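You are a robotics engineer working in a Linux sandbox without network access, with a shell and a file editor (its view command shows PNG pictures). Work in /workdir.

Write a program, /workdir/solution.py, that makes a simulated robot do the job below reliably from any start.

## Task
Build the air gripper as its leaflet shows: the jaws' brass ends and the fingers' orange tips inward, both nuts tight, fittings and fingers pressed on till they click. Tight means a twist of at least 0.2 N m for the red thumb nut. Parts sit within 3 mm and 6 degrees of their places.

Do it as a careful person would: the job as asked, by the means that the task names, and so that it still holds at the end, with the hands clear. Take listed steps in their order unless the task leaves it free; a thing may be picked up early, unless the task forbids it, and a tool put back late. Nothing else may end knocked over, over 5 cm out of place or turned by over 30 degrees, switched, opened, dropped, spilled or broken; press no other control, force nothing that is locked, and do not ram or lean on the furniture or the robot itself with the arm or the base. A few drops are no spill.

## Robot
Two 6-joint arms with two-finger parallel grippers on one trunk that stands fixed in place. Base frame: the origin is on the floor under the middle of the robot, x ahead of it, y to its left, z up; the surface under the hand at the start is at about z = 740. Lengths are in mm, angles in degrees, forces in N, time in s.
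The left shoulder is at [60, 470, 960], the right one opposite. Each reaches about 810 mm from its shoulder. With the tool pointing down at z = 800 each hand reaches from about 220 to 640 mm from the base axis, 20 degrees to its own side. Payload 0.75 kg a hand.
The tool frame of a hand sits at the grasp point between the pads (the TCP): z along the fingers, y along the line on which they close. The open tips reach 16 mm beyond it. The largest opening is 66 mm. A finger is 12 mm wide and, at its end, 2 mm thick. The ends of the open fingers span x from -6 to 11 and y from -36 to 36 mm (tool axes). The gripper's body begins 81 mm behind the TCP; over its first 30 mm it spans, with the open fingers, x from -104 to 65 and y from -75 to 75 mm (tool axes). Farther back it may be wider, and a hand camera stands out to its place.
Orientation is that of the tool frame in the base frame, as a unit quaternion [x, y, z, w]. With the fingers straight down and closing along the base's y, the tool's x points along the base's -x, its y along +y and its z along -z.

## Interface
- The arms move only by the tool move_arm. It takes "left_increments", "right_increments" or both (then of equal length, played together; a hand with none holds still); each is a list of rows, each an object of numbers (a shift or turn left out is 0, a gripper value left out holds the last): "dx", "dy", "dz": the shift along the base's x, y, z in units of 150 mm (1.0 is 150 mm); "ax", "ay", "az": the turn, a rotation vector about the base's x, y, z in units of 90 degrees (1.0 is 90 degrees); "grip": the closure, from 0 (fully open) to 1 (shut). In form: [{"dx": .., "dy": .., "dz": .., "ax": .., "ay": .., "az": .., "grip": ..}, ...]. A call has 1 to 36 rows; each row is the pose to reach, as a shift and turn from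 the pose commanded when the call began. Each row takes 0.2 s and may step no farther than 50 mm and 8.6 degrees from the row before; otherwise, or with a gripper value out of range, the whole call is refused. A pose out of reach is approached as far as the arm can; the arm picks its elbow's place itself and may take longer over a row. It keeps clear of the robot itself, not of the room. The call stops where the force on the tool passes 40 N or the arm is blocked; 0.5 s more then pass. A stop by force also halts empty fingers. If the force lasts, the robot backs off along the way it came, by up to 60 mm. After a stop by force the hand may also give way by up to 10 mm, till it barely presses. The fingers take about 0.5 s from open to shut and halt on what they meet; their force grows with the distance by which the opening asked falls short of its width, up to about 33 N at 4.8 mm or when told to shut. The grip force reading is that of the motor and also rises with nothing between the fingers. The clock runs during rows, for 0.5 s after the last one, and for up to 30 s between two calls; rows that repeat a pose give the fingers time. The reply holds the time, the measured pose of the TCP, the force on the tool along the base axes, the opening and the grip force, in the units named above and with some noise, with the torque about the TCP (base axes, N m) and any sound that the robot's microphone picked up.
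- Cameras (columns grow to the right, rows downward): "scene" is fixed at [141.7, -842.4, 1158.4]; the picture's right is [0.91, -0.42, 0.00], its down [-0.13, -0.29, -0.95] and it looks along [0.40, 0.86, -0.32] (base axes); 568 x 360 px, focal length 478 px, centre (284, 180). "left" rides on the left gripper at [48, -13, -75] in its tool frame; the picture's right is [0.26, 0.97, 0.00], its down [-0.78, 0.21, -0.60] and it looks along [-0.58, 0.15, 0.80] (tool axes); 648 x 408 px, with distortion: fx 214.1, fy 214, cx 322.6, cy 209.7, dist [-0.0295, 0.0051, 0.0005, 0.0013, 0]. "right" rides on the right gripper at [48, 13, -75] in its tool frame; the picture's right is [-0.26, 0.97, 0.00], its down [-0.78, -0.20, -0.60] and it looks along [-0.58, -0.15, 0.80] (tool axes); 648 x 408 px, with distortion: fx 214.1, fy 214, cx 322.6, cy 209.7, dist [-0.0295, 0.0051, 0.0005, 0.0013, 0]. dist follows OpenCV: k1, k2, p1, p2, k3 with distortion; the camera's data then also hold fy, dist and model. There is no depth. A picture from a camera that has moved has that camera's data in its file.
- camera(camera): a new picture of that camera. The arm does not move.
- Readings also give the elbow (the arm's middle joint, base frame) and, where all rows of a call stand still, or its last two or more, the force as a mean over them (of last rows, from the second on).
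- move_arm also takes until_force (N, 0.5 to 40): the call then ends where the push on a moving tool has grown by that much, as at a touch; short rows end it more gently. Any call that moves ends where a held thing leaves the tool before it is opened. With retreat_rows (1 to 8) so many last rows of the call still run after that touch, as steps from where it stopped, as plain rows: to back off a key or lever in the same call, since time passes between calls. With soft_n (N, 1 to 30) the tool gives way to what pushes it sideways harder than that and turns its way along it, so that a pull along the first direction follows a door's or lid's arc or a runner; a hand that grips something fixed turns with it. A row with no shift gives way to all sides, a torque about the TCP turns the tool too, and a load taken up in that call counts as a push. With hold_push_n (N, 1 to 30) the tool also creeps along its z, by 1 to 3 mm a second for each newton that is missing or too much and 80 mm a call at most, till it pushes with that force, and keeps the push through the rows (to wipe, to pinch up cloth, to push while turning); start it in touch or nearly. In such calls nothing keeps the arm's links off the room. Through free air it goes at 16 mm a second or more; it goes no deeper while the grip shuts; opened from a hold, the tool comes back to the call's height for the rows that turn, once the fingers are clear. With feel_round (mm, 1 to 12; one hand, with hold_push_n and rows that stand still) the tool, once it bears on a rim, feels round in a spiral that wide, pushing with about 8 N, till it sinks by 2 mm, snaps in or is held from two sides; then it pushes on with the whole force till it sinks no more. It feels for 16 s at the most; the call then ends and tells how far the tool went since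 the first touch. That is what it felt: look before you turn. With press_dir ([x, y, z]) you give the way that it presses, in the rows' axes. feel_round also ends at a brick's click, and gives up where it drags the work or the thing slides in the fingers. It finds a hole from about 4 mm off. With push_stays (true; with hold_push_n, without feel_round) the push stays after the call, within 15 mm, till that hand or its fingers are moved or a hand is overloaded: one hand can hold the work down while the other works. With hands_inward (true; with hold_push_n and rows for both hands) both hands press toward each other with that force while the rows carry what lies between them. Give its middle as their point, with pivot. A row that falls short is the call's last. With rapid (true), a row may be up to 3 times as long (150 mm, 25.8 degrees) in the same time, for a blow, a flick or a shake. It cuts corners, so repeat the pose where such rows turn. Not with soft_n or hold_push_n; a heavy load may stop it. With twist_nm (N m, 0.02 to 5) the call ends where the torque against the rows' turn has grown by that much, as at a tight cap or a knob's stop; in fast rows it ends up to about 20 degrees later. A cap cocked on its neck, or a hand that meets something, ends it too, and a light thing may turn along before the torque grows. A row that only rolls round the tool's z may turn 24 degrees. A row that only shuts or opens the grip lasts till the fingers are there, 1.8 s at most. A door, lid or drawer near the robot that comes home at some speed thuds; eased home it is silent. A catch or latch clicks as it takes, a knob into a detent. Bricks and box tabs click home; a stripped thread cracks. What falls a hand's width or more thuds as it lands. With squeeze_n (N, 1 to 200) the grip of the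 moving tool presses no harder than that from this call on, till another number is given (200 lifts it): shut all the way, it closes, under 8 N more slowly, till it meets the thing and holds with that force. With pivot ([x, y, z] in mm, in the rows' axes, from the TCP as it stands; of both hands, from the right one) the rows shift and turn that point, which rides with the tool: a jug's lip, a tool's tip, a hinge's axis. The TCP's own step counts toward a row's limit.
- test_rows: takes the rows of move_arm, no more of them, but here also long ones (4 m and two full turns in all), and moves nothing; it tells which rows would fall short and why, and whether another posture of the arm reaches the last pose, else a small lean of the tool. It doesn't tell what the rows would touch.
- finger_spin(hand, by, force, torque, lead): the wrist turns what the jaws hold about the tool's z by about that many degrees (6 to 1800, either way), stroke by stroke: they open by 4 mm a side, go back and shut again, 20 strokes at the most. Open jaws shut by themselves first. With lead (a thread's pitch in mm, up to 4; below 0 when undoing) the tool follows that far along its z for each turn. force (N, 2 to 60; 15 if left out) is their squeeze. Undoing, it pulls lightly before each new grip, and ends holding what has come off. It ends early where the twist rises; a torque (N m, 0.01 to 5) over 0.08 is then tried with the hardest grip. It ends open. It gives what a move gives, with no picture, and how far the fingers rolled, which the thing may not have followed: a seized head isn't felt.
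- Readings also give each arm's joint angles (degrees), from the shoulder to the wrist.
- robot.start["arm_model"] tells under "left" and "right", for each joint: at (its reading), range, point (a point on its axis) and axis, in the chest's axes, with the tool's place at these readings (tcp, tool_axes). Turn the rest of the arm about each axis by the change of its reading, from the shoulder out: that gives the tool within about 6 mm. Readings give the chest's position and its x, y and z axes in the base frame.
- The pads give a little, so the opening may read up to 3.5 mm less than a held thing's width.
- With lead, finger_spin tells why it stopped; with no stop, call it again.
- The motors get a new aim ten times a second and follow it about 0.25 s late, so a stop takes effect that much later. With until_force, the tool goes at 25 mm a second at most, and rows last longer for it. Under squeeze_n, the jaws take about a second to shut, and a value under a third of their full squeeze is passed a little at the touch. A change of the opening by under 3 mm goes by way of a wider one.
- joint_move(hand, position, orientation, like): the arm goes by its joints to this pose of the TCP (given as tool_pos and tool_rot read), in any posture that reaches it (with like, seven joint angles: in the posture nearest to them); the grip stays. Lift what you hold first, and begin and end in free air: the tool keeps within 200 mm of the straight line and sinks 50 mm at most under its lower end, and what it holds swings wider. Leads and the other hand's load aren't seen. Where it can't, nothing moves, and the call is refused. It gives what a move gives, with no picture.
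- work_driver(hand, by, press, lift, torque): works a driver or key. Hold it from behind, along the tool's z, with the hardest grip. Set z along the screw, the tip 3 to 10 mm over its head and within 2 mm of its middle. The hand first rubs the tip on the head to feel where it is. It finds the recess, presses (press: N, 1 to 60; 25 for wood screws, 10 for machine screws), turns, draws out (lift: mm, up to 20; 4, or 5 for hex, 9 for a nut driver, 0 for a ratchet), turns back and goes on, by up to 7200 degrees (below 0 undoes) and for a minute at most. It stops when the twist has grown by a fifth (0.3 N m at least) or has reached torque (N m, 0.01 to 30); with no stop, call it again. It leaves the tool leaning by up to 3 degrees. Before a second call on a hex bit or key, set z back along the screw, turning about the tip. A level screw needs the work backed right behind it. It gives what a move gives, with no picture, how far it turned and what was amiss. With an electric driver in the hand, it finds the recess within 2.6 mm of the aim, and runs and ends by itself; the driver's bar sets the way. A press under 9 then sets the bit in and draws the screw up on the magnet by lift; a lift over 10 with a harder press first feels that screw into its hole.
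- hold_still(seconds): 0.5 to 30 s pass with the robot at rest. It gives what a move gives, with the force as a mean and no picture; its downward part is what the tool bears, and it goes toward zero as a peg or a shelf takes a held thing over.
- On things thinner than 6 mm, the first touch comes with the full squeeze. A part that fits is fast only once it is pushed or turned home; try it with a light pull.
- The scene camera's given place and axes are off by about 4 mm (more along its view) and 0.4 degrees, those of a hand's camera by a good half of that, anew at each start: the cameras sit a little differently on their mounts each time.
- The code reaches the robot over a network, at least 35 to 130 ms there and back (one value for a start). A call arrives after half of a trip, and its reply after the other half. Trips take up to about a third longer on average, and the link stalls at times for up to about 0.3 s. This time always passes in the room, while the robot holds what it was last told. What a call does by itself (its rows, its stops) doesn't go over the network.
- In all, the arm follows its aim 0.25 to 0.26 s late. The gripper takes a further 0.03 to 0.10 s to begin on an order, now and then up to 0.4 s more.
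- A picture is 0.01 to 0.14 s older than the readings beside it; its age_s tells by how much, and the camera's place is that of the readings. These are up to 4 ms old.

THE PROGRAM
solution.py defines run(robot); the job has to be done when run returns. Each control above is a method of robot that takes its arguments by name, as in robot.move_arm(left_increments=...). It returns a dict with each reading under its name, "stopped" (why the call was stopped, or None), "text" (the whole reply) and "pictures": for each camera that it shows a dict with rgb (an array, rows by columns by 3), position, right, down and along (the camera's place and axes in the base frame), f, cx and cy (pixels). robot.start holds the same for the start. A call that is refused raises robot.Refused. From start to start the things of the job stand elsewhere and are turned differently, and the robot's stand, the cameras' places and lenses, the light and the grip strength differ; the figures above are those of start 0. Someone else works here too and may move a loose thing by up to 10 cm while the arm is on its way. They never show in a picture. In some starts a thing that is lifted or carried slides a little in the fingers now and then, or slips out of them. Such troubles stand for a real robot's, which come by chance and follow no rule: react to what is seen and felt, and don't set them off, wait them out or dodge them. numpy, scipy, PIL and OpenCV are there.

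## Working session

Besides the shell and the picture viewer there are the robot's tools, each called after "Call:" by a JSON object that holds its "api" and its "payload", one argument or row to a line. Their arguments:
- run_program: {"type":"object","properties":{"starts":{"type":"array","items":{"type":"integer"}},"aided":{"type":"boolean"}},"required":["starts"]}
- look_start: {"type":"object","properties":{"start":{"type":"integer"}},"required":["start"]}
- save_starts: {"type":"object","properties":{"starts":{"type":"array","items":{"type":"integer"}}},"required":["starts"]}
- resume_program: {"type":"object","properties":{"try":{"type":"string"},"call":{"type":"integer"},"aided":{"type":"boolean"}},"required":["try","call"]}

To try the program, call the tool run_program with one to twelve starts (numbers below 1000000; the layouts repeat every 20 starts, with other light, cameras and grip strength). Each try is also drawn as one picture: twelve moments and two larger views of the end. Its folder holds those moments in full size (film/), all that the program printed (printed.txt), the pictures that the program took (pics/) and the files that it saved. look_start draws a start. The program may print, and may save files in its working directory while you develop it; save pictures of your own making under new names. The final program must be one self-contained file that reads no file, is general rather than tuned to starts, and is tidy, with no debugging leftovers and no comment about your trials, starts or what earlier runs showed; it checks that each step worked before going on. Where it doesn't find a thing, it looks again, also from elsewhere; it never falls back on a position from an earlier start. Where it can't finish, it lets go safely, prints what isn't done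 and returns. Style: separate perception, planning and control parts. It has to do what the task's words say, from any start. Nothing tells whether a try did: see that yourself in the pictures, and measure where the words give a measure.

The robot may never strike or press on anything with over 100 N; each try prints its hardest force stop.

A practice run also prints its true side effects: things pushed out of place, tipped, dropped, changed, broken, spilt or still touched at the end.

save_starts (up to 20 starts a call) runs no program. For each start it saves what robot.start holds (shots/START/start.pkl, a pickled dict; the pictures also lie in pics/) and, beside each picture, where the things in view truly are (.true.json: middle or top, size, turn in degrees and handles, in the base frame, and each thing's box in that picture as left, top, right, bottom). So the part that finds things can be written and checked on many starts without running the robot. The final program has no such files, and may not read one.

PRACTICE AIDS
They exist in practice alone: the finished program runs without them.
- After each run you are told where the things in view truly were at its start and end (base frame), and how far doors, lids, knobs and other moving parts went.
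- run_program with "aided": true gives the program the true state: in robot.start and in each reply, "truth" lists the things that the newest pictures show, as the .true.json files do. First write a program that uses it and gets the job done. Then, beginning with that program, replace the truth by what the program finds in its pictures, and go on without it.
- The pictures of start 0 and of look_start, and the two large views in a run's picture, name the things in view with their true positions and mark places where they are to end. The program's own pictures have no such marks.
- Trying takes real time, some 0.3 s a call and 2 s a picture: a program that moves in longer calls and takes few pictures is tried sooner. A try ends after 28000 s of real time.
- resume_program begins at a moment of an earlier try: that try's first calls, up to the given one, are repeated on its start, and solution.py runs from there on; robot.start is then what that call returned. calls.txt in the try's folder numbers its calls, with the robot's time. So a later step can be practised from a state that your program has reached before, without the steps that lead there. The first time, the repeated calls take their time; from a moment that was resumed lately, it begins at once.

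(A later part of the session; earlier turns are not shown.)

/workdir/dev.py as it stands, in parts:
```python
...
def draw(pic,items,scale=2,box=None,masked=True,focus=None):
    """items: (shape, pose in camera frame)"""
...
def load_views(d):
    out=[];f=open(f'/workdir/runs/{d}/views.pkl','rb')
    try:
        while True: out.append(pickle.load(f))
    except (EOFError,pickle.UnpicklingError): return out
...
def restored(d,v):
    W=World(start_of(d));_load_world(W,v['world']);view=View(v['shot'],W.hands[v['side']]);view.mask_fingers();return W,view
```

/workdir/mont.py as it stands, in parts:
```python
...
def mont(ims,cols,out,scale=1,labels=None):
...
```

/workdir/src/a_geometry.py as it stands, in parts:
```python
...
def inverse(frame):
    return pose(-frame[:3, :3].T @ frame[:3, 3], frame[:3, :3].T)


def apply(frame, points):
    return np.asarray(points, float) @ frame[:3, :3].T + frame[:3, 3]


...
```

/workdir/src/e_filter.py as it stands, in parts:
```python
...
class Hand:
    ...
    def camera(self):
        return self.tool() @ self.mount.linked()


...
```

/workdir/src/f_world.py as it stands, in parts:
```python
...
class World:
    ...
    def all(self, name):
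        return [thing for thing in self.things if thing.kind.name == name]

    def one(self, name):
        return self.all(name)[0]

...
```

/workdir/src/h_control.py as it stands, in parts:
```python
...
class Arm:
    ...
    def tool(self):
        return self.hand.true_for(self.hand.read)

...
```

```bash
cd /workdir; cat src/f_world.py; cat devtail.py; cat build.sh; cat dev.py; cat vw.py
```

```text
# ======================================================================================
# Perception: the things on the table
# ======================================================================================

GOOD_SUPPORT = 0.3
MAP_CELL = 2.0
MAP_X, MAP_Y = np.arange(230, 830, MAP_CELL), np.arange(-480, 330, MAP_CELL)


class Thing:
    """One thing. Its place is in the frame of the hand that holds it or the board it stands in, else of the base."""

    def __init__(self, kind, estimator):
        self.kind = kind
        self.place = estimator.add(np.eye(4), np.zeros(6))
        self.holder = None
        self.nest = None
        self.known = False
        self.seat = None
        self.staged = False
        self.misses = 0
        self.support = 0.0

    def linked(self):
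        if self.holder:
            return self.holder.tool() @ self.place.linked()
        return self.nest.linked() @ self.place.linked() if self.nest else self.place.linked()

    @property
    def pose(self):
        return self.linked().pose if self.holder or self.nest else self.place.value

    def slack(self, scale=1.0):
        """How it may have shifted unnoticed."""
        if self.holder:
            return spread_matrix(scale * np.array([1.0, 0.3, 1.5, 1.5, 3.0, 0.0 if self.kind.round else 1.5]))
        swivel = 0.0 if self.kind.round else 40 / self.kind.radius
        return spread_matrix(scale * np.array([1.2, 1.2, 0.1, 0.02, 0.02, swivel]))


class View:
    """A picture of a hand's camera, without what the hand's own fingers hide."""

    def __init__(self, shot, hand):
        self.hand, self.picture = hand, Picture(shot)
        hand.move_to(told_pose(shot) @ inverse(hand.told_mount))
        self.seen = set()

    def mask_fingers(self):
        to_camera = inverse(self.hand.mount.value)
        hulls = [apply(to_camera, points) for hull in (FINGER_BLADE, FINGER_KNUCKLE)
                 for points in both_fingers(hull, self.hand.width)]
        self.picture.cover(hulls, 2)

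    def from_above(self, image, z):
        """The image as it lies on the level z."""
        grid = np.stack(np.broadcast_arrays(MAP_X[:, None], MAP_Y[None, :], z), -1)
        points = apply(inverse(self.hand.camera().pose), grid)
        pixels = self.picture.project(points)
        usable = self.picture.is_free(pixels) & (points[..., 2] > 0.45 * np.linalg.norm(points, axis=-1))
        return sample(image, pixels) * usable


def patches(top_view, size, count):
    """The places, with their yaws, where a map holds patches of that size."""
    width, length = size
    reach = int(0.5 * np.hypot(width, length) / MAP_CELL) + 6
    x, y = np.meshgrid(*[np.arange(-reach, reach + 1) * MAP_CELL] * 2, indexing="ij")
    yaws = np.arange(-90, 90, 360 / reach) if max(size) > 40 else np.zeros(1)
    responses = []
    for yaw in np.radians(yaws):
        outside = np.maximum(np.abs(x * np.cos(yaw) + y * np.sin(yaw)) - width / 2,
                             np.abs(y * np.cos(yaw) - x * np.sin(yaw)) - length / 2)
        inside, ring = outside <= 0, (outside > 3) & (outside < 11)
        kernel = (inside / inside.sum() - 0.8 * ring / ring.sum()).astype(np.float32)
        responses.append(cv2.filter2D(top_view.astype(np.float32), -1, kernel, borderType=cv2.BORDER_CONSTANT))
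    best, turned = np.max(responses, 0), np.argmax(responses, 0)
    peaks = np.argwhere((best == ndimage.maximum_filter(best, max(7, int(min(size) / MAP_CELL)))) & (best > 0.12))
    peaks = sorted(peaks, key=lambda peak: -best[tuple(peak)])[:count]
    return [(MAP_X[i], MAP_Y[j], yaws[turned[i, j]]) for i, j in peaks]


class World:
    """What is known of the hands and the things, kept up to date from pictures."""

    def __init__(self, start):
        self.filter = Filter()
        self.hands = {side: Hand(start, side, self.filter) for side in ("left", "right")}
        self.things = [Thing(kind, self.filter) for name, kind in KINDS.items() for _ in range(1 + (name in PAIRS))]

    def all(self, name):
        return [thing for thing in self.things if thing.kind.name == name]

    def one(self, name):
        return self.all(name)[0]

    def known(self, *but):
        return [thing for thing in self.things if thing.known and thing not in but]

    def held_by(self, hand):
        return next((thing for thing in self.things if thing.holder is hand), None)

    def take_in(self, shot, side):
        """Updates everything that a picture shows, and returns the view."""
        view = View(shot, self.hands[side])
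        self.calibrate(view)
        view.mask_fingers()
        for thing in sorted(self.known(), key=lambda thing: thing.holder is None):
            if thing.holder in (None, view.hand):
                self.observe(view, thing)
        return view

    def calibrate(self, view):
        """Finds how the camera sits on its mount from the edges of the open fingers."""
        hand = view.hand
        if hand.calibrations >= 6 or hand.width < 25 or self.held_by(hand):
            return
        seen, shape = Linked(np.eye(4)).seen_from(hand.mount.linked()), finger_outline(hand.width)
        covariance = self.filter.spread(seen) + spread_matrix((0.5, 0.5, 0.5, 0.05, 0.05, 0.05))
        start = search(view.picture, shape, seen.pose, covariance, most=4000)[1]
        match = Match(view.picture, shape, seen.pose, covariance, start, noise=0.5)
        if match.support > 0.45:
            self.absorb(seen, match)
            hand.calibrations += 1

    def absorb(self, seen, match):
        step = gap(match.pose, seen.pose)
        self.filter.update(seen, match.information, match.pull + match.information @ step,
                           match.floor + np.diag(np.square(0.05 * step)))

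    def screens(self, camera, kind, place, *but):
        """The other things that may stand between the camera and a thing of that kind, in the camera's frame."""
        back = inverse(camera)
        middle = apply(back @ place, kind.middle)
        found = []
        for other in self.known(*but):
            at = back @ other.pose
            centre = apply(at, other.kind.middle)
            share = np.clip(centre @ middle / (middle @ middle), 0, 1)
            if np.linalg.norm(centre - share * middle) < other.kind.radius + kind.radius:
                found.append((other.kind.shape, at))
        return found

    def match(self, view, thing, scale):
        """Fits a thing near where it is believed to be; returns its linked pose in the camera too."""
        camera = view.hand.camera()
        seen = thing.linked().seen_from(camera)
        axes = thing.holder.tool().pose[:3, :3] if thing.holder else np.eye(3)
        into_camera = both_turned(camera.pose[:3, :3].T @ axes)
        covariance = self.filter.spread(seen) + into_camera @ thing.slack(scale) @ into_camera.T
        screens = self.screens(camera.pose, thing.kind, thing.pose, thing)
        start = search(view.picture, thing.kind.shape, seen.pose, covariance, screens)[1]
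        return seen, Match(view.picture, thing.kind.shape, seen.pose, covariance, start, screens)

    def observe(self, view, thing, scale=1.0):
        """Looks for a thing where it should be and learns from it. Tells whether it was there."""
        seen, match = self.match(view, thing, scale)
        if match.support < GOOD_SUPPORT:
            thing.misses += match.share > 0.6 and match.expected > 25
            return False
        step = gap(match.pose, seen.pose)
        if step @ np.linalg.solve(self.filter.spread(seen) + match.covariance + match.floor, step) > 12:
            if thing.kind.fixed:
                self.filter.loosen(view.hand.drift, spread_matrix(Hand.DRIFT))
            else:
                self.filter.loosen(thing.place, thing.slack(scale))
        self.absorb(seen, match)
        thing.misses, thing.support = 0, match.support
        view.seen.add(thing)
        return True

    def take_up(self, thing, hand, spin, point, grasp):
        """The pads have closed on a point of the thing: they centre it and square it to themselves."""
        ideal = inverse(grasp) @ pose(point)
        pinch = (thing.linked() @ Linked(upright(0, 0, 0, spin) @ pose(point))).seen_from(hand.tool())
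        kept = np.array([1.0, 0, 1, 0, 1, 0])
        pinch = Linked(nudged(ideal, kept * gap(pinch.pose, ideal)), kept[:, None] * pinch.slope)
        held = pinch @ Linked(pose(-point))
        carry = carry_over(held.pose[:3, 3] - pinch.pose[:3, 3])
        self.filter.assign(thing.place, held, carry @ spread_matrix((0.4, 0.4, 0.5, 1.5, 1.5, 1.0)) @ carry.T)
        if thing.nest:
            self.filter.loosen(thing.nest.place, thing.nest.slack())
        thing.holder, thing.nest, thing.misses = hand, None, 0

    def put_down(self, thing, place, shift, tilt=0.05):
        """The thing has been let go and should rest at the pose, give or take a level shift."""
        swivel = 0.0 if thing.kind.round else 30 * shift / thing.kind.radius
        thing.holder, thing.misses = None, 0
        self.filter.assign(thing.place, Linked(place), spread_matrix((shift, shift, 0.2, tilt, tilt, swivel)))

    def lose(self, thing):
        """The thing isn't where it was believed to be; that place is kept only as a hint."""
        self.filter.assign(thing.place, Linked(thing.pose), np.zeros((6, 6)))
        thing.holder, thing.nest, thing.known, thing.staged = None, None, False, False

    def unexplained(self, view):
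        """A mask of the picture without the known things, except for the board that others stand on."""
        mask = np.ones(view.picture.free.shape, np.float32)
        back = inverse(view.hand.camera().pose)
        for thing in self.known(self.one("board")):
            for _, corners in thing.kind.shape.solids:
                points = apply(back @ thing.pose, corners)
                if points[:, 2].min() > 5:
                    hull = cv2.convexHull(np.round(view.picture.project(points)).astype(np.int32))
                    cv2.fillConvexPoly(mask, hull, 0)
                    cv2.polylines(mask, [hull], True, 0, 3)
        return mask

    def guesses(self, view, kind):
        """Groups of poses, one group for each patch of the picture that might belong to such a thing."""
        mask = self.unexplained(view)
        for stuff, spot, size in kind.keys:
            top_view = view.from_above(view.picture.stuff(stuff) * mask, TABLE_Z + kind.level + spot[2])
            for x, y, yaw in patches(top_view, size, 3 if max(size) > 40 else 5):
                if max(size) > 40:
                    yaws = [yaw, yaw + 180][:3 - len(kind.turns)]
                else:
                    yaws = [0] if kind.round else range(0, 360, 20)
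                yield [upright(x, y, TABLE_Z + kind.level + spot[2], yaw) @ pose(np.negative(spot)) for yaw in yaws]

    def trial(self, view, kind, places):
        """The best match among some rough poses, as (support, pose in the base frame)."""
        camera = view.hand.camera()
        shift, swivel = 2.5 + 0.04 * kind.radius, 0.0 if kind.round else 4.0 if kind.radius > 40 else 6.0
        rough = spread_matrix((shift, shift, 0.5, 0.1, 0.1, swivel), camera.pose[:3, :3].T)
        screens = self.screens(camera.pose, kind, places[0])
        starts = []
        for place in places:
            seen = Linked(place).seen_from(camera)
            covariance = self.filter.spread(seen)
            keep_depth = np.outer(*[np.r_[unit(seen.pose[:3, 3]), 0, 0, 0]] * 2)
            keep_depth[3:, 3:] = np.eye(3)
            covariance = rough + keep_depth @ covariance @ keep_depth
            starts.append((*search(view.picture, kind.shape, seen.pose, covariance, screens, 700), covariance))
        starts.sort(key=lambda start: -start[0])
        matches = [Match(view.picture, kind.shape, start, covariance, start, screens) for _, start, covariance in starts[:3]]
        best = max(matches, key=lambda match: match.support)
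        return best.support * (best.share > 0.45), best

    def find(self, view, name):
        """Looks all over the picture for the things of a kind whose places aren't known."""
        missing = [thing for thing in self.all(name) if not thing.known]
        if not missing:
            return
        kind = KINDS[name]
        trials = [(*self.trial(view, kind, places), places) for places in self.guesses(view, kind)]
        camera = view.hand.camera().pose
        for support, match, places in sorted(trials, key=lambda trial: -trial[0]):
            if not missing or support < GOOD_SUPPORT + 0.05:
                break
            place = camera @ match.pose
            if any(np.linalg.norm(place[:2, 3] - other.pose[:2, 3]) < 12 for other in self.known()):
                continue
            self.admit(view, missing.pop(0), match, places[0][2, 3])

    def admit(self, view, thing, match, level):
        """Enters a thing that was just found, standing on the given level."""
        camera = view.hand.camera().pose
        place = camera @ match.pose
        eye, ray = camera[:3, 3], place[:3, 3] - camera[:3, 3]
        place = upright(*(eye + ray * (level - eye[2]) / ray[2]), yaw_of(place))
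        swivel = 0.0 if thing.kind.round else 15.0
        self.filter.assign(thing.place, Linked(place), spread_matrix((30, 30, 0.2, 0.05, 0.05, swivel)))
        self.absorb(thing.linked().seen_from(view.hand.camera()), match)
        thing.known, thing.misses = True, 0
        thing.known = self.observe(view, thing)

    def find_leaflet(self, view):
        """Looks for the leaflet behind the body."""
        leaflet, body = self.one("leaflet"), self.one("body")
        if leaflet.known or not body.known:
            return
        camera = view.hand.camera().pose
        covariance = spread_matrix((18, 18, 0.5, 0.1, 0.1, 2), camera[:3, :3].T)
        matches = []
        for x, y in itertools.product((120, 180, 240), (-60, 0, 60, 120)):
            place = body.pose @ pose((x, y, 0))
            screens = self.screens(camera, leaflet.kind, place)
            start = search(view.picture, leaflet.kind.shape, inverse(camera) @ place, covariance, screens, 600)[1]
            matches.append(Match(view.picture, leaflet.kind.shape, start, covariance, start, screens))
        best = max(matches, key=lambda match: match.support * match.expected)
        if best.support > 0.5:
            self.admit(view, leaflet, best, TABLE_Z)

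    def fill_nests(self, view):
        """Enters the small parts at their nests in the board, which is turned so that their colours agree."""
        board = self.one("board")
        nests = [(KINDS[name], nest) for name, places in NESTS.items() for nest in places]

        def agreement(place):
            back = inverse(view.hand.camera().pose) @ place
            pixels = view.picture.project(apply(back, [np.add(nest, kind.keys[0][1]) for kind, nest in nests]))
            return sum(sample(cv2.blur(view.picture.stuff(kind.keys[0][0]), (7, 7)), pixel[None])[0]
                       for (kind, _), pixel in zip(nests, pixels))

        half_turn = upright(0, 0, 0, 180)
        if agreement(board.pose @ half_turn) > agreement(board.pose):
            self.filter.assign(board.place, board.linked() @ Linked(half_turn), np.zeros((6, 6)))
        for name, places in NESTS.items():
            for thing, nest in zip(self.all(name), places):
                self.filter.assign(thing.place, Linked(pose(nest)), spread_matrix((0.5, 0.5, 0.3, 0.3, 0.3, 0)))
                thing.nest, thing.known = board, True
        for name in NESTS:
            for thing in self.all(name):
                self.observe(view, thing)


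# ---- development only ----
import pickle as _pickle, time as _time, sys as _sys, os as _os, traceback as _tb
np.set_printoptions(precision=1, suppress=True, linewidth=200)
_NAMES={'gripper piston':'piston','jaw guide':'guide','blue cover plate':'cover','sliding jaw':'jaw','yellow sensor':'sensor','gripper finger':'finger','air fitting':'fitting','red thumb nut':'nut','kit board':'board'}
class _Tap:
    """Logs every call."""
    def __init__(self, robot):
        self.robot, self.start, self.Refused, self.log = robot, robot.start, robot.Refused, []
        self.notes = open('notes.txt', 'w'); self.t0 = _time.time(); self.file = open('log.pkl', 'wb'); self.calls = 0; self.time = 0
        self.state = None
        if RESUME:
            self.state = _pickle.load(open(f'/workdir/runs/{RESUME[0]}/ckpt_{RESUME[1]:04d}.pkl', 'rb'))
            self.calls = RESUME[1]; self.now = robot.start; self.start = self.state['start']
        _pickle.dump(('start', {}, self.start), self.file)
        self.views = open('views.pkl', 'wb')
    def __getattr__(self, name):
        def call(**kw):
            self.calls += 1
            r = getattr(self.robot, name)(**kw)
            if name != 'camera': _pickle.dump((name, kw, r, self.calls), self.file); self.file.flush()
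            self.time = r.get('time', self.time); self.last = r
            extra = [l for l in r['text'].split('\n') if l and not l.startswith(('time', 'left', 'right', 'chest', 'truth', 'stops so far'))] if name != 'camera' else []
            if extra or r['stopped']: note('   !!', name, r['stopped'] or '', *[e for e in extra if not r['stopped'] or r['stopped'] not in e])
            return r
        return call
def note(*a):
    print(f'[{_TAP.calls} {_TAP.time:.0f}s]', *a, file=_TAP.notes, flush=True)
def _tap(robot):
    global _TAP
    _TAP = _Tap(robot); return _TAP
def _plain(o):
    return {k: v for k, v in vars(o).items() if isinstance(v, (int, float, bool, str, np.ndarray, np.number, np.bool_, set, tuple)) or v is None}
def _world_state(W):
    return dict(cov=W.filter.covariance.astype(np.float64), values=[u.value for u in W.filter.unknowns], hands={s: _plain(h) for s, h in W.hands.items()},
                things=[dict(_plain(t), holder=t.holder.side if t.holder else None, nest=bool(t.nest)) for t in W.things])
def _load_world(W, st):
    W.filter.covariance = st['cov'].copy()
    for u, v in zip(W.filter.unknowns, st['values']): u.value = v
    for s, h in W.hands.items(): vars(h).update(st['hands'][s])
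    for t, d in zip(W.things, st['things']):
        vars(t).update(d); t.holder = W.hands.get(d['holder']); t.nest = W.one('board') if d.get('nest') else None
def _truth(r):
    t = r.get('truth') or []
    if isinstance(t, dict): t = t.get('things', [])
    return t
def _looked(job, view, reply):
    W = job.world
    _pickle.dump(dict(call=_TAP.calls, side=view.hand.side, shot=reply['pictures'][view.hand.side], world=_world_state(W), truth=_truth(reply),
                      seen=[W.things.index(t) for t in view.seen]), _TAP.views); _TAP.views.flush()
    tool = view.hand.tool().pose
    near = sorted([t for t in W.known() if t.kind.name not in ('board', 'leaflet')], key=lambda t: np.linalg.norm(apply(t.pose, t.kind.middle) - apply(tool, PINCH)))[:2]
    out = []
    for t in near:
        txt = f"{t.kind.name}{'(held)' if t.holder else ''} {f'{t.support:.2f}' if t in view.seen else 'MISS'}"
        c = [x for x in _truth(reply) if _NAMES.get(x['name']) == t.kind.name]
        if c:
            m = apply(t.pose, t.kind.middle); x = min(c, key=lambda x: np.linalg.norm(m - x['centre']))
            txt += f" est-true {np.round(m - x['centre'], 1)} z {x['foot_top_z']} tilt {x['tilt']}/{tilt_of(t.pose):.0f}"
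        out.append(txt)
    note('   look', view.hand.side, '; '.join(out))
def _report(job):
    note('WORLD', '; '.join(f"{t.kind.name} {t.pose[:3, 3].round().astype(int)} {yaw_of(t.pose):.0f} {t.support:.2f}" if t.known else t.kind.name + ' NONE' for t in job.world.things))
def _checkpoint(job, plan=None):
    W = job.world
    st = dict(start=_TAP.start, world=_world_state(W), arms={s: dict(_plain(a), reply={k: v for k, v in a.reply.items() if k != 'pictures'}) for s, a in job.arms.items()}, job=_plain(job),
              seats=[W.things.index(s.part) if s.part else None for s in job.seats])
    if plan: st['plan'] = dict(_plain(plan), thing=W.things.index(plan.thing), hold=HOLDS[plan.thing.kind.name].index(plan.hold), seat=job.seats.index(plan.seat) if plan.seat else None)
    _pickle.dump(st, open(f'ckpt_{_TAP.calls:04d}.pkl', 'wb')); note('CKPT', _TAP.calls)
def _restore(job, st):
    W = job.world; _load_world(W, st['world']); vars(job).update(st['job'])
    for s, a in job.arms.items(): vars(a).update(st['arms'][s])
    for s, i in zip(job.seats, st['seats']):
        if i is not None: s.part = W.things[i]; s.part.seat = s
    if 'plan' in st:
        d = st['plan']; plan = Plan.__new__(Plan); vars(plan).update(d); plan.thing = W.things[d['thing']]
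        plan.hold = HOLDS[plan.thing.kind.name][d['hold']]; plan.seat = job.seats[d['seat']] if d['seat'] is not None else None
        return plan
def _dev_run(job):
    try:
        plan = _restore(job, _TAP.state) if _TAP.state else None
        if _TAP.state: note('RESUMED', *[gap(read_pose(_TAP.now, s), h.read) for s, h in job.world.hands.items() if s + '_tool_pos' in _TAP.now])
        _experiment(job, plan)
    except Exception:
        note(_tb.format_exc()); print(_tb.format_exc()[-300:])
    note('END real', round(_time.time() - _TAP.t0), 'cpu', round(_time.process_time()))
#!/bin/bash
# usage: build.sh experiment.py [run call]   |   build.sh final
cd /workdir
if [ "$1" = final ]; then cat src/*.py | grep -v '# dev$' > solution.py; else
{ cat src/*.py devtail.py; if [ -n "$2" ]; then echo "RESUME=('$2',$3)"; else echo "RESUME=None"; fi; cat $1; } > solution.py; fi
python3 -c "import ast;ast.parse(open('solution.py').read())" && wc -l solution.py
import pickle,glob,sys,os,json,time,itertools
import numpy as np,cv2
from mont import mont
np.set_printoptions(precision=2,suppress=True,linewidth=170)
for _f in sorted(glob.glob('/workdir/src/*.py')):
    exec(compile(open(_f).read(),_f,'exec'),globals())
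def draw(pic,items,scale=2,box=None,masked=True,focus=None):
    """items: (shape, pose in camera frame)"""
    im=np.clip(255*(np.clip(pic.rgb,0,None)/255.)**0.8,0,255).astype(np.uint8)[:,:,::-1].copy()
    if masked: im[pic.free==0]=(im[pic.free==0]*0.7+np.array([40,0,0])).astype(np.uint8)
    E=[Edges(pic,s,T,[o for j,o in enumerate(items) if j!=i],most=3000) for i,(s,T) in enumerate(items)]
    if box is None: box=(0,0,*pic.size)
    if isinstance(box,(int,float)):
        c=pic.project(focus) if focus is not None else pic.size/2
        c=np.clip(c,box,pic.size-box).astype(int); box=(c[0]-box,c[1]-box,c[0]+box,c[1]+box)
    x0,y0,x1,y1=[int(b) for b in box]
    im=cv2.resize(im[y0:y1,x0:x1],None,fx=scale,fy=scale,interpolation=cv2.INTER_CUBIC)
    for e in E:
        if not len(e): continue
        off,sc=pic.edge_peaks(e,1.5); m=(sc*np.exp(-.5*(off/.6)**2)).max(0)
        for p,q in zip(e.pixel,m):
            cv2.circle(im,(int((p[0]-x0+.5)*scale*16-8),int((p[1]-y0+.5)*scale*16-8)),12,(0,255,0) if q>.3 else (255,0,255),-1,cv2.LINE_AA,4)
    return im
def show(world,view,scale=1,box=None,focus=None):
    back=inverse(view.hand.camera().pose)
    f=apply(back@focus.pose,focus.kind.middle) if focus is not None else None
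    return draw(view.picture,[(t.kind.shape,back@t.pose) for t in world.known()],scale,box,focus=f)
NAMES={'gripper piston':'piston','jaw guide':'guide','blue cover plate':'cover','sliding jaw':'jaw','yellow sensor':'sensor','gripper finger':'finger','air fitting':'fitting','red thumb nut':'nut','kit board':'board'}
def truth_poses(things):
    out=[]
    for t in things:
        n=NAMES.get(t['name'])
        if n:
            T=upright(*t['centre'][:2],t['foot_top_z'][0],t['yaw']+90)
            out.append((n,T@pose((0,-{'jaw':3,'finger':5.7}.get(n,0),0))))
    return out
def truth_of(s):
    th={}
    for f in glob.glob(f'/workdir/shots/{s%20}/pics/*.true.json'):
        for t in json.load(open(f))['things']: th[(t['name'],tuple(t['centre']))]=t
    return truth_poses(th.values())
def versus(thing,truth):
    c=[T for n,T in truth if n==thing.kind.name]
    if not c: return np.r_[thing.pose[:3,3],yaw_of(thing.pose)]
    T=min(c,key=lambda T:np.linalg.norm(T[:3,3]-thing.pose[:3,3]))
    return np.r_[thing.pose[:3,3]-T[:3,3],0 if thing.kind.round else wrap(yaw_of(thing.pose)-yaw_of(T),360/len(thing.kind.turns))]
def load_log(d):
    out=[];f=open(f'/workdir/runs/{d}/log.pkl','rb')
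    try:
        while True: out.append(pickle.load(f))
    except (EOFError,pickle.UnpicklingError): return out
exec(open('/workdir/devtail.py').read())
np.set_printoptions(precision=1,suppress=True,linewidth=170)
def load_views(d):
    out=[];f=open(f'/workdir/runs/{d}/views.pkl','rb')
    try:
        while True: out.append(pickle.load(f))
    except (EOFError,pickle.UnpicklingError): return out
def start_of(d): return pickle.load(open(f'/workdir/runs/{d}/log.pkl','rb'))[2]
def restored(d,v):
    W=World(start_of(d));_load_world(W,v['world']);view=View(v['shot'],W.hands[v['side']]);view.mask_fingers();return W,view
"""vw.py run scale half-box calls... : overlay of the believed world on the pictures"""
from dev import *
run,scale,box=sys.argv[1],float(sys.argv[2]),int(sys.argv[3]);calls=list(map(int,sys.argv[4:]));ims=[];lab=[]
for v in load_views(run):
    if v['call'] in calls or -v['call'] in calls:
        W,view=restored(run,v);back=inverse(view.hand.camera().pose)
        items=[(t.kind.shape,back@t.pose) for t in W.known()] if v['call'] in calls else []
        ims.append(draw(view.picture,items,scale,box or None,masked=False,focus=apply(inverse(view.hand.mount.value),(0,0,35))));lab.append(v['call'])
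mont(ims,max(1,min(len(ims),int(1500//ims[0].shape[1]))),'v/a.png',labels=lab)
```

```bash
cd /workdir; ls runs; for r in runs/012* runs/013*; do echo == $r; grep -n "piston" $r/notes.txt | cut -c1-220 | head -40; done
```

```text
002_start0
003_start0
004_start1
004_start10
004_start2
004_start3
004_start4
004_start5
004_start6
004_start7
004_start8
004_start9
005_start0
005_start1
006_start0
007_start0
008_start0
008_start21
008_start42
009_start0
010_start0
011_start0
011_start2
011_start4
012_start1
012_start4
012_start5
013_start0
013_start4
013_start5
014_start0
014_start4
014_start5
== runs/012_start1
7:[14 39s] WORLD body [ 521 -127  740] -1 0.68; board [426 109 740] -3 0.63; leaflet [711 -83 740] -1 0.64; guide [ 387 -320  740] 33 0.55; cover [ 527 -380  752] 5 0.59; finger [ 733 -341  740] -178 0.62; finger [ 671 -
8:[14 39s] PLAN piston left lean 5 yaw 132 [330. -50.] 6
9:[17 49s]    look left piston 0.42 est-true [ 1.4 -7.3  0.8] z [756.0, 791.0] tilt 0/0; fitting 0.43 est-true [ 0.9 -6.2 -0. ] z [745.0, 777.0] tilt 0/0
13:[23 58s]    look left piston(held) 0.47 est-true [-1.5 -5.   0.3] z [752.0, 788.0] tilt 1/1; nut 0.41 est-true [-0.2 -6.4  0.6] z [756.0, 783.0] tilt 0/0
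16:[26 65s] PLAN piston right lean 4 yaw -121 seat 12
17:[29 73s]    look right piston 0.44 est-true [-0.4 -5.7  0.5] z [740.0, 775.0] tilt 0/0; nut 0.67 est-true [ 0.1 -7.   0.5] z [756.0, 783.0] tilt 0/0
21:[35 82s]    look right piston(held) 0.43 est-true [-2.9 -9.   0.1] z [809.0, 845.0] tilt 1/1; body 0.66
24:[37 84s]    look right piston(held) 0.41 est-true [-2.8 -8.8  0.2] z [804.0, 839.0] tilt 1/0; body 0.65
30:[44 92s]    look right piston 0.52 est-true [-3.3 -9.   0.3] z [778.0, 813.0] tilt 0/0; body 0.63
31:[44 92s] SEATED piston True
37:[52 107s]    look right nut(held) 0.57 est-true [-4.3 -9.3 -0.2] z [847.0, 874.0] tilt 0/0; piston 0.50 est-true [-3.3 -9.   0.3] z [778.0, 813.0] tilt 0/0
40:[54 109s]    look right nut(held) 0.57 est-true [-4.4 -9.5  0.8] z [834.0, 861.0] tilt 1/0; piston 0.48 est-true [-3.3 -9.   0.3] z [778.0, 813.0] tilt 0/0
80:[111 304s]    look right nut(held) 0.50 est-true [-5.4 -9.7  0.4] z [848.0, 876.0] tilt 0/1; piston 0.64 est-true [-3.3 -9.   0.3] z [778.0, 813.0] tilt 0/0
83:[113 307s]    look right nut(held) 0.48 est-true [-4.1 -9.4 -0.3] z [845.0, 874.0] tilt 2/1; piston 0.65 est-true [-3.3 -9.   0.3] z [778.0, 813.0] tilt 0/0
89:[119 316s]    look right piston 0.44 est-true [-3.3 -9.   0.3] z [778.0, 813.0] tilt 0/0; body 0.56
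90:[121 319s]    look right piston 0.60 est-true [-3.3 -9.   0.4] z [778.0, 813.0] tilt 0/0; body 0.53
91:[123 323s]    look right piston MISS est-true [-3.3 -9.   0.4] z [778.0, 813.0] tilt 0/0; body 0.70
92:[125 328s]    look right piston 0.53 est-true [-3.3 -9.   0.4] z [778.0, 813.0] tilt 0/0; body 0.61
93:[127 331s]    look right piston MISS est-true [-3.3 -9.   0.4] z [778.0, 813.0] tilt 0/0; body 0.64
94:[129 336s]    look right piston 0.53 est-true [-3.2 -9.   0.4] z [778.0, 813.0] tilt 0/0; body 0.56
98:[137 351s]    look right guide 0.67 est-true [-8.1 -6.7  0. ] z [740.0, 756.0] tilt 0/0; piston 0.59 est-true [-3.2 -9.   0.4] z [778.0, 813.0] tilt 0/0
103:[149 374s]    look right piston 0.52 est-true [-3.3 -9.   0.4] z [778.0, 813.0] tilt 0/0; body 0.57
104:[151 378s]    look right piston 0.61 est-true [-3.3 -9.   0.4] z [778.0, 813.0] tilt 0/0; body 0.57
105:[153 381s]    look right jaw 0.57 est-true [ -7.4 -11.1   0.4] z [740.0, 771.0] tilt 0/0; piston MISS est-true [-3.3 -9.   0.4] z [778.0, 813.0] tilt 0/0
106:[155 386s]    look right piston MISS est-true [-3.3 -9.   0.4] z [778.0, 813.0] tilt 0/0; body MISS
107:[157 390s]    look right piston MISS est-true [-3.3 -9.   0.4] z [778.0, 813.0] tilt 0/0; body 0.63
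108:[159 394s]    look right piston 0.49 est-true [-3.3 -9.   0.4] z [778.0, 813.0] tilt 0/0; body 0.57
113:[169 414s]    look right guide 0.67 est-true [-7.8 -6.7  0. ] z [740.0, 756.0] tilt 0/0; piston 0.58 est-true [-3.2 -9.   0.5] z [778.0, 813.0] tilt 0/0
== runs/012_start4
6:[12 35s] WORLD body [ 525 -121  740] 0 0.54; board [405  29 740] 38 0.63; leaflet [715 -90 740] -1 0.62; guide [ 348 -253  740] 24 0.63; cover [ 543 -308  752] -9 0.46; finger [ 617 -387  740] -153 0.36; finger [ 663 -
7:[12 35s] PLAN piston left lean 10 yaw 128 [290. -90.] 12
8:[15 45s]    look left piston 0.43 est-true [ 0.6 -1.6  0.9] z [756.0, 791.0] tilt 0/0; fitting 0.56 est-true [ 0.  -1.5  0.1] z [745.0, 777.0] tilt 0/0
12:[21 54s]    look left piston(held) 0.46 est-true [ 1.  -1.6  0.9] z [754.0, 789.0] tilt 0/1; fitting 0.51 est-true [ 0.3 -1.4  0. ] z [745.0, 777.0] tilt 0/0
15:[24 60s] PLAN piston right lean 4 yaw -120 seat 12
16:[27 68s]    look right piston 0.38 est-true [ 1.6 -0.3  0.5] z [740.0, 775.0] tilt 0/0; fitting 0.51 est-true [ 1.1 -1.6  0. ] z [745.0, 777.0] tilt 0/0
20:[33 78s]    look right piston(held) 0.32 est-true [ 2.2 -0.4 -0.3] z [809.0, 844.0] tilt 0/2; body 0.53
23:[35 80s]    look right piston(held) 0.32 est-true [ 2.1 -1.2  0.1] z [803.0, 839.0] tilt 2/1; body 0.54
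28:[38 87s] SETBACK in deliver the piston catches on its way in
30:[41 89s]    look right piston(held) MISS est-true [ 2.5 -0.6 -0.1] z [804.0, 843.0] tilt 6/0; body 0.54
32:[41 89s] SETBACK in deliver the piston sits badly in the fingers
33:[44 94s]    look right piston(held) 0.36 est-true [-0.7 -1.2  5.7] z [753.0, 792.0] tilt 7/0; cover 0.46 est-true [ 1.8 -0.4  0.5] z [752.0, 757.0] tilt 0/0
36:[47 101s] PLAN piston right lean 4 yaw -150 seat 13
37:[49 104s]    look right piston 0.36 est-true [ 0.9 -1.3  0.5] z [740.0, 775.0] tilt 0/0; cover 0.46 est-true [ 0.7 -1.2  0.5] z [752.0, 757.0] tilt 0/0
41:[55 114s]    look right piston(held) 0.32 est-true [ 1.6 -1.  -0.9] z [807.0, 842.0] tilt 1/1; body 0.54
44:[57 116s]    look right piston(held) 0.33 est-true [ 1.9 -1.1 -0.3] z [805.0, 841.0] tilt 1/1; body 0.54
50:[64 124s]    look right piston 0.45 est-true [ 0.3 -1.4  0.4] z [778.0, 813.0] tilt 0/0; body 0.54
51:[64 124s] SEATED piston True
57:[72 138s]    look right nut(held) 0.49 est-true [ 0.2 -1.5 -0.4] z [845.0, 872.0] tilt 0/0; piston 0.45 est-true [ 0.2 -1.4  0.4] z [778.0, 813.0] tilt 0/0
60:[74 141s]    look right nut(held) 0.51 est-true [-0.3 -1.8  0.4] z [834.0, 861.0] tilt 0/0; piston MISS est-true [ 0.2 -1.4  0.4] z [778.0, 813.0] tilt 0/0
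95:[129 325s]    look right nut 0.36 est-true [ 0.1 -1.5  0.4] z [819.0, 846.0] tilt 0/0; piston 0.50 est-true [ 0.1 -1.5  0.5] z [778.0, 813.0] tilt 0/0
102:[137 341s]    look right nut(held) 0.60 est-true [-0.  -1.5 -0.6] z [844.0, 871.0] tilt 0/0; piston 0.49 est-true [ 0.1 -1.6  0.5] z [778.0, 813.0] tilt 0/0
105:[139 343s]    look right nut(held) 0.57 est-true [ 0.9 -1.3 -0.5] z [836.0, 863.0] tilt 0/0; piston 0.52 est-true [ 0.1 -1.6  0.5] z [778.0, 813.0] tilt 0/0
156:[190 554s]    look right piston 0.43 est-true [ 0.1 -1.6  0.5] z [778.0, 813.0] tilt 0/0; nut MISS est-true [ 0.1 -1.3  0.3] z [819.0, 846.0] tilt 0/0
157:[192 557s]    look right fitting 0.44 est-true [ 0.6 -1.5  0. ] z [745.0, 777.0] tilt 0/0; piston 0.45 est-true [ 0.1 -1.6  0.5] z [778.0, 813.0] tilt 0/0
158:[194 561s]    look right nut 0.53 est-true [ 0.2 -1.3  0.3] z [819.0, 846.0] tilt 0/0; piston 0.50 est-true [ 0.1 -1.6  0.5] z [778.0, 813.0] tilt 0/0
159:[196 566s]    look right piston 0.53 est-true [ 0.1 -1.6  0.5] z [778.0, 813.0] tilt 0/0; body 0.44
160:[198 570s]    look right nut 0.51 est-true [ 0.2 -1.3  0.3] z [819.0, 846.0] tilt 0/0; piston 0.35 est-true [ 0.1 -1.6  0.5] z [778.0, 813.0] tilt 0/0
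161:[200 575s]    look right nut 0.46 est-true [ 0.2 -1.3  0.3] z [819.0, 846.0] tilt 0/0; piston 0.34 est-true [ 0.  -1.6  0.6] z [778.0, 813.0] tilt 0/0
== runs/012_start5
4:[8 21s] WORLD body [ 520 -123  740] -1 0.55; board [526 136 740] -21 0.70; leaflet [ 716 -135  740] 1 0.55; guide [ 342 -275  740] -20 0.64; cover [ 455 -318  752] -1 0.49; finger [ 641 -217  740] -8 0.58; finger [ 667
5:[8 21s] PLAN piston left lean 15 yaw 144 [330. -50.] 21
6:[11 31s]    look left piston 0.38 est-true [-3.7 -1.6  0.7] z [756.0, 791.0] tilt 0/0; fitting 0.46 est-true [-4.3 -1.  -0. ] z [745.0, 777.0] tilt 0/0
10:[17 42s]    look left piston(held) 0.31 est-true [-4.3 -0.9  1.1] z [758.0, 793.0] tilt 1/7; nut MISS est-true [-5.  -1.2  0.4] z [756.0, 783.0] tilt 0/0
13:[20 48s] PLAN piston right lean 4 yaw -121 seat 12
14:[23 56s]    look right piston 0.44 est-true [-4.1 -1.7  0.5] z [740.0, 775.0] tilt 0/0; nut 0.64 est-true [-4.3 -2.6  0.4] z [756.0, 783.0] tilt 0/0
18:[29 67s]    look right piston(held) 0.40 est-true [-4.3 -1.6  0.7] z [808.0, 843.0] tilt 0/2; body 0.66
21:[31 69s]    look right piston(held) 0.37 est-true [-3.7 -1.4  0.6] z [804.0, 840.0] tilt 2/1; body 0.66
28:[39 81s]    look right piston 0.53 est-true [-5.  -1.6  0.4] z [778.0, 813.0] tilt 0/0; body 0.61
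29:[39 81s] SEATED piston True
43:[60 122s]    look right nut(held) 0.58 est-true [-5.5 -1.8  0.5] z [840.0, 868.0] tilt 1/1; piston 0.57 est-true [-5.  -1.6  0.4] z [778.0, 813.0] tilt 0/0
46:[62 124s]    look right nut(held) 0.60 est-true [-6.  -1.8  0.6] z [833.0, 861.0] tilt 1/0; piston MISS est-true [-5.  -1.6  0.4] z [778.0, 813.0] tilt 0/0
85:[124 350s]    look right nut(held) 0.51 est-true [-5.2 -1.9  1. ] z [846.0, 873.0] tilt 0/1; piston 0.54 est-true [-5.  -1.6  0.4] z [778.0, 813.0] tilt 0/0
88:[126 353s]    look right nut(held) 0.48 est-true [-4.4 -1.  -1.4] z [846.0, 873.0] tilt 0/2; piston 0.51 est-true [-5.  -1.6  0.4] z [778.0, 813.0] tilt 0/0
97:[134 365s]    look right nut(held) MISS est-true [ -4.3  -1.5 -12.7] z [846.0, 874.0] tilt 1/0; piston MISS est-true [-5.  -1.6  0.4] z [778.0, 813.0] tilt 0/0
103:[139 372s]    look right nut(held) 0.54 est-true [-5.1 -1.6 -0.2] z [845.0, 874.0] tilt 3/0; piston MISS est-true [-5.  -1.6  0.4] z [778.0, 813.0] tilt 0/0
109:[144 380s]    look right nut(held) 0.56 est-true [-4.3 -1.6 -0.1] z [845.0, 874.0] tilt 3/1; piston MISS est-true [-5.  -1.6  0.4] z [778.0, 813.0] tilt 0/0
115:[149 387s]    look right nut(held) 0.56 est-true [-5.3 -2.4 -0.1] z [845.0, 874.0] tilt 3/1; piston MISS est-true [-5.  -1.6  0.4] z [778.0, 813.0] tilt 0/0
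121:[154 394s]    look right nut(held) 0.56 est-true [-5.  -2.4  0.1] z [846.0, 874.0] tilt 3/1; piston MISS est-true [-5.  -1.6  0.4] z [778.0, 813.0] tilt 0/0
== runs/013_start0
4:[8 20s] WORLD body [ 527 -121  740] -0 0.62; board [481 100 740] 23 0.69; leaflet [719 -88 740] -0 0.64; guide [ 403 -202  740] 12 0.72; cover [ 496 -328  752] 9 0.57; finger [ 637 -281  740] 6 0.71; finger [ 650 -363 
== runs/013_start4
6:[12 35s] WORLD body [ 525 -121  740] 0 0.55; board [405  29 740] 38 0.64; leaflet [715 -90 740] -1 0.62; guide [ 348 -253  740] 24 0.62; cover [ 543 -308  752] -9 0.46; finger [ 617 -387  740] -153 0.36; finger [ 664 -
== runs/013_start5
4:[8 20s] WORLD body [ 520 -122  740] -1 0.56; board [526 136 740] -21 0.72; leaflet [ 718 -133  740] 2 0.55; guide [ 343 -275  740] -20 0.65; cover [ 455 -318  752] -1 0.50; finger [ 643 -216  740] -7 0.59; finger [ 669
```

```bash
cd /workdir; cat mont.py; python3 vw.py 012_start4 4 60 -16 16 -20 20 -23 23 -37 37; cp v/a.png v/b.png; cat > t12.py <<'E'
from dev import *
ims=[];lab=[]
for run,calls in (('012_start4',(8,16,20,23)),('012_start1',(9,17,21,24)),('012_start5',(6,14,18,21))):
  for v in load_views(run):
    if v['call'] in calls:
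        W,view=restored(run,v);back=inverse(view.hand.camera().pose);t=W.one('piston')
        f=apply(back@t.pose,t.kind.middle)
        ims.append(draw(view.picture,[],5,36,masked=False,focus=f));lab.append(v['call'])
mont(ims,4,'v/a.png',labels=lab)
E
python3 t12.py
```

```text
import cv2,numpy as np,sys
def mont(ims,cols,out,scale=1,labels=None):
    h=max(i.shape[0] for i in ims);w=max(i.shape[1] for i in ims)
    rows=(len(ims)+cols-1)//cols
    M=np.zeros((rows*h,cols*w,3),np.uint8)
    for k,i in enumerate(ims):
        r,c=divmod(k,cols)
        M[r*h:r*h+i.shape[0],c*w:c*w+i.shape[1]]=i
    if scale!=1: M=cv2.resize(M,None,fx=scale,fy=scale,interpolation=cv2.INTER_CUBIC if scale>1 else cv2.INTER_AREA)
    if labels:
        for k,l in enumerate(labels):
            r,c=divmod(k,cols)
            cv2.putText(M,str(l),(int(c*w*scale)+4,int(r*h*scale)+16),cv2.FONT_HERSHEY_SIMPLEX,0.5,(0,0,0),3)
            cv2.putText(M,str(l),(int(c*w*scale)+4,int(r*h*scale)+16),cv2.FONT_HERSHEY_SIMPLEX,0.5,(0,255,255),1)
    cv2.imwrite(out,M)
if __name__=='__main__':
    out=sys.argv[1];cols=int(sys.argv[2]);sc=float(sys.argv[3])
    mont([cv2.imread(p) for p in sys.argv[4:]],cols,out,sc,[p.split('/')[-1][:-4] for p in sys.argv[4:]])Traceback (most recent call last):
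  File "/workdir/vw.py", line 9, in <module>
    mont(ims,max(1,min(len(ims),int(1500//ims[0].shape[1]))),'v/a.png',labels=lab)
                                          ~~~^^^
IndexError: list index out of range
```

View /workdir/v/a.png

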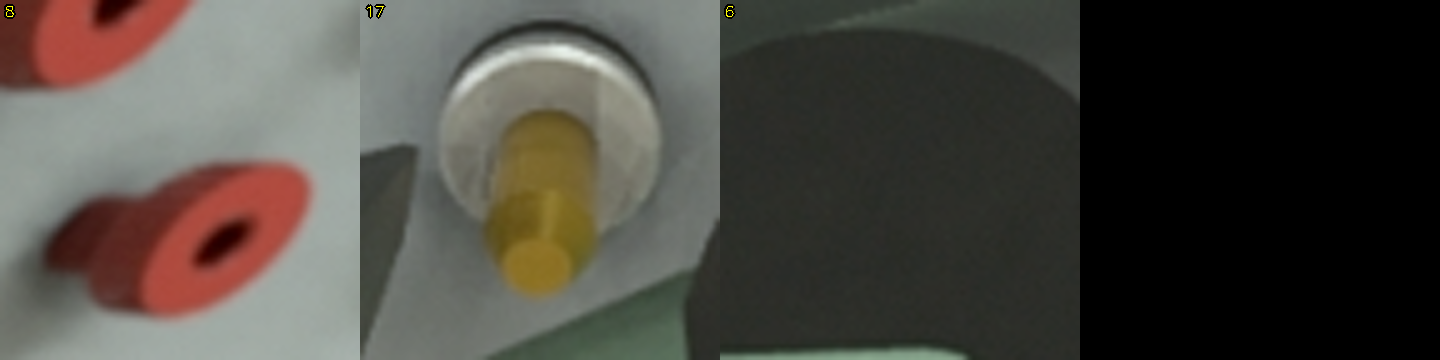

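```bash
cd /workdir; cat > t12.py <<'E'
from dev import *
name=sys.argv[1];runs=sys.argv[2].split(',');over=int(sys.argv[3]); half=int(sys.argv[4]) if len(sys.argv)>4 else 40
ims=[];lab=[]
for run in runs:
  for v in load_views(run):
        W,view=restored(run,v);back=inverse(view.hand.camera().pose)
        for t in W.all(name):
          if not t.known or (t.holder and t.holder is not view.hand): continue
          m=apply(inverse(view.hand.tool().pose)@t.pose,t.kind.middle)
          if np.hypot(m[0],m[1])<25 and m[2]<70:
            f=apply(back@t.pose,t.kind.middle)
            ims.append(draw(view.picture,[(t.kind.shape,back@t.pose)] if over else [],150/half,half,masked=False,focus=f));lab.append(run[-6:]+' '+str(v['call']))
mont(ims[:20],5,'v/a.png',labels=lab[:20])
E
python3 t12.py piston 012_start4,012_start1,012_start5 0
```

```text
(no output)
```

View /workdir/v/a.png

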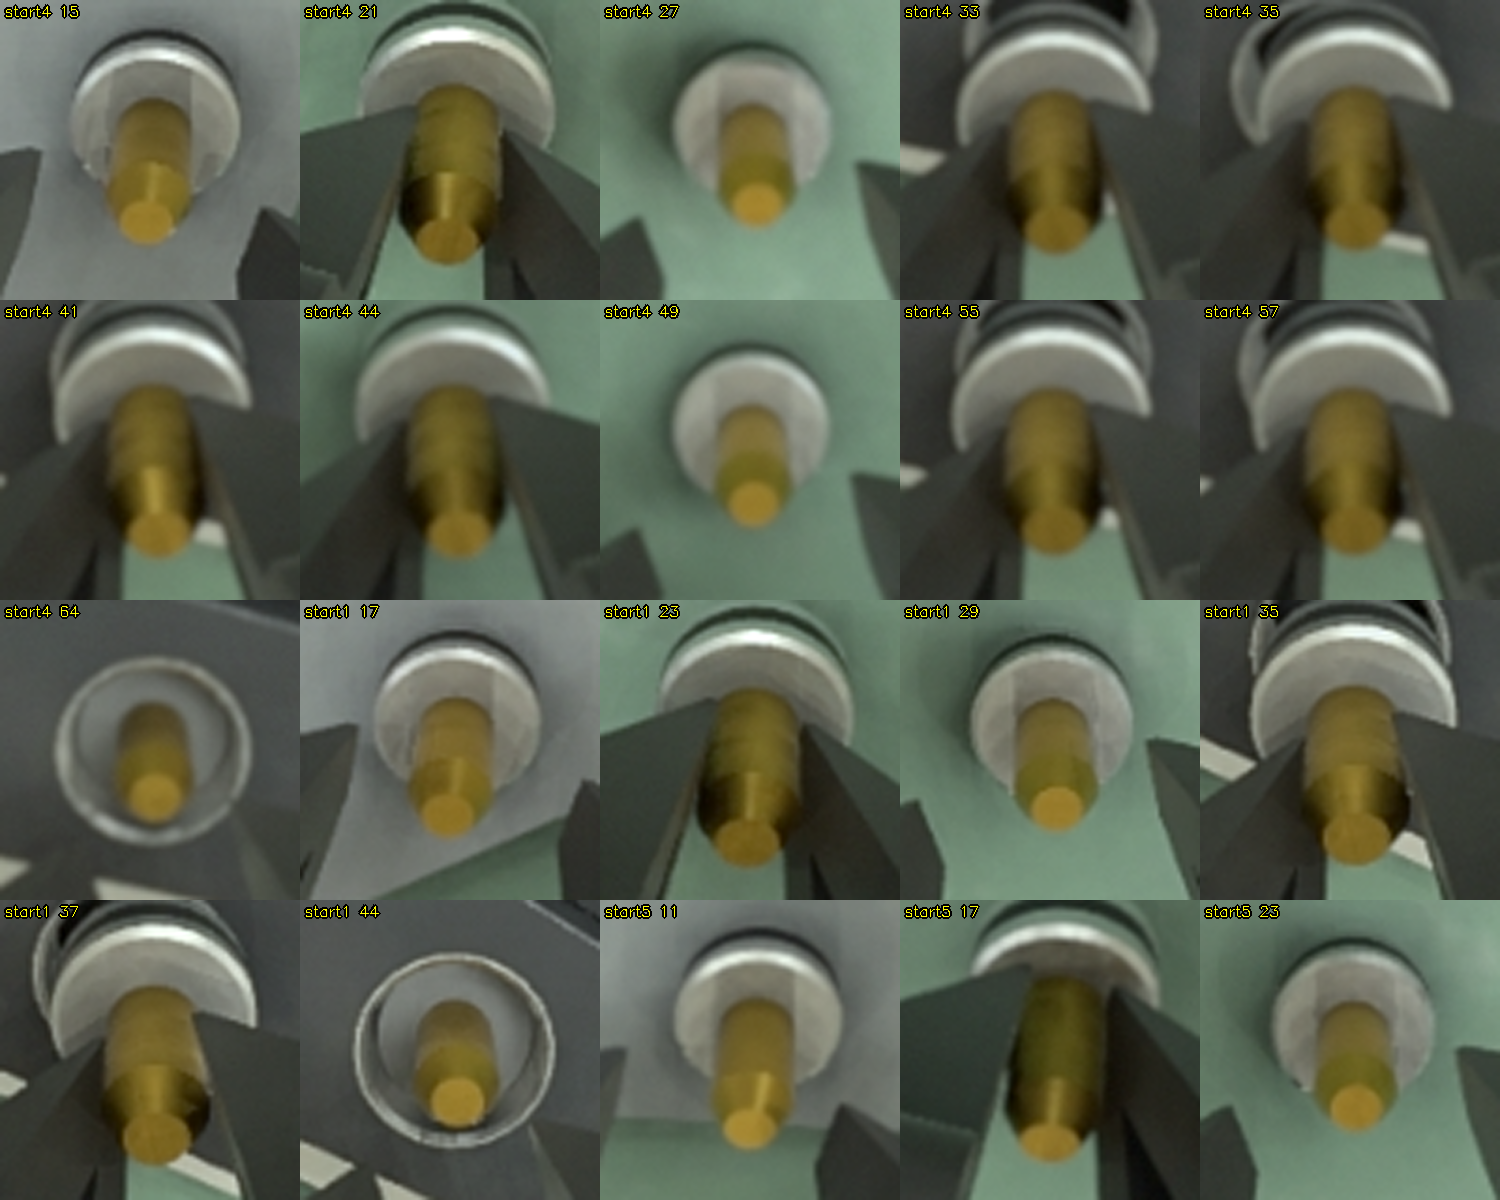

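```bash
cd /workdir; python3 t12.py piston 012_start4,012_start1,012_start5 1; grep -n "fit_dims" -l *.py old/* 2>/dev/null; cat dims1.py | head -60
```

```text
dims1.py
old/dims2.py
old/dims3.py
from dev import *
MOUNT={'right':pose((47.7,12.8,-74.4),Rotation.from_matrix([[-.2548,-.7757,-.5774],[.967,-.2043,-.1523],[0,-.5972,.8021]]).as_matrix())}
MOUNT['left']=np.diag([1,-1,1,1.])@MOUNT['right']@np.diag([-1,1,1,1.])
def calib(pic,h,w):
    S=finger_outline(w);g=np.arange(-8,8.1,1);M=MOUNT[h]
    cand=np.array([inverse(nudged(M,np.r_[M[:3,:3]@[a,b,c],0,0,0])) for a in g for b in g for c in np.arange(-9,9.1,1.5)])
    sc=best_of(pic,S,inverse(M),cand,blur=1.5)
    cam,f=fit(pic,Estimate(M,[2.5,2.5,2.5,.25,.25,.25]),[Estimate(np.eye(4),[1e-3]*6,S)],start=[inverse(cand[sc.argmax()]),np.eye(4)],noise=.5)
    return cam.pose,f.support
def prep(c,mount):
    pic=Picture(c[3]);w=c[4][c[1]+'_grip_width'];V=inverse(mount)
    pic.cover([apply(V,p) for hull in (FINGER_BLADE,FINGER_KNUCKLE) for p in both_fingers(hull,w)],2)
    pic.tool=pic.told_pose@inverse(MOUNT[c[1]]);pic.cam=pic.tool@mount;pic.mount=mount;pic.read=c[4];pic.hand=c[1]
    return pic
def load3():
    L=pickle.load(open('runs/003_start0/log.pkl','rb'));C=[l for l in L if l[0]=='cam']
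    m={'right':calib(Picture(C[9][3]),'right',66)[0],'left':calib(Picture(C[25][3]),'left',66)[0]}
    return [prep(c,m[c[1]]) for c in C]
def body(d):
    S=Shape();R=rectangle
    S.prism(R(-d['bx'],d['bx'],-d['by'],d['by']),0,d['bz'],'steel','bright')
    S.prism(R(-d['mx'],d['mx'],-d['my'],d['my']),d['m0'],d['mz'],'black')
    S.prism(R(-d['fx'],-d['mx'],-d['fy'],d['fy']),d['f0'],d['fz'],'black')
    S.prism(circle(25),d['bz'],d['m0'],'steel',edges=())
    for s in (1,-1):
        S.prism(R(-d['ex'],d['ex'],*sorted((s*d['my'],s*d['ey']))),d['e0'],d['ez'],'black')
        S.mark(circle(d['pr'],-d['px'],s*d['py']),d['fz'],'bright','black')
        S.mark(circle(d['sr'],0,s*d['sy']),d['ez'],'bright','black')
        S.prism(circle(d['tr'],0,s*d['ty']),d['mz'],d['t1'],'steel',edges=('side',))
        S.solid(at_height(circle(d['tr'],0,s*d['ty']),d['t1']),at_height(circle(d['tr2'],0,s*d['ty']),d['tz']),'steel','bright',edges=('upper',))
    S.mark(circle(d['br']),d['mz'],'bright','black')
    return S
if __name__=='__main__':
    P=load3()
    d=dict(bx=60,by=85,bz=10,mx=23,my=66,m0=16,mz=58,fx=58,fy=45,f0=16,fz=43,ex=13,ey=95,e0=24,ez=46,pr=7,px=43,py=25,sr=7,sy=82,tr=4.5,ty=54,t1=88,tr2=3.3,tz=91,br=15)
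    B=upright(526.5,-119.8,740,-0.2);V,E=pickle.load(open('ba0.pkl','rb'))
    views=[]
    for v,e in zip(V,E): views.append((P[v],inverse(nudged(P[v].told_pose,e))@B,np.array([5,5,5,3,3,3.])))
    free=[k for k in d if k not in('ty','t1')]
    d,Ts=fit_dims(body,d,views,free,iters=8,reach=8)
    pickle.dump((d,Ts),open('dims_body.pkl','wb'))
    mont([draw(v[0],[(body(d),T)],1.7,(120,0,500,290)) for v,T in zip(views[1:7],Ts[1:7])],3,'v/a.png')
```

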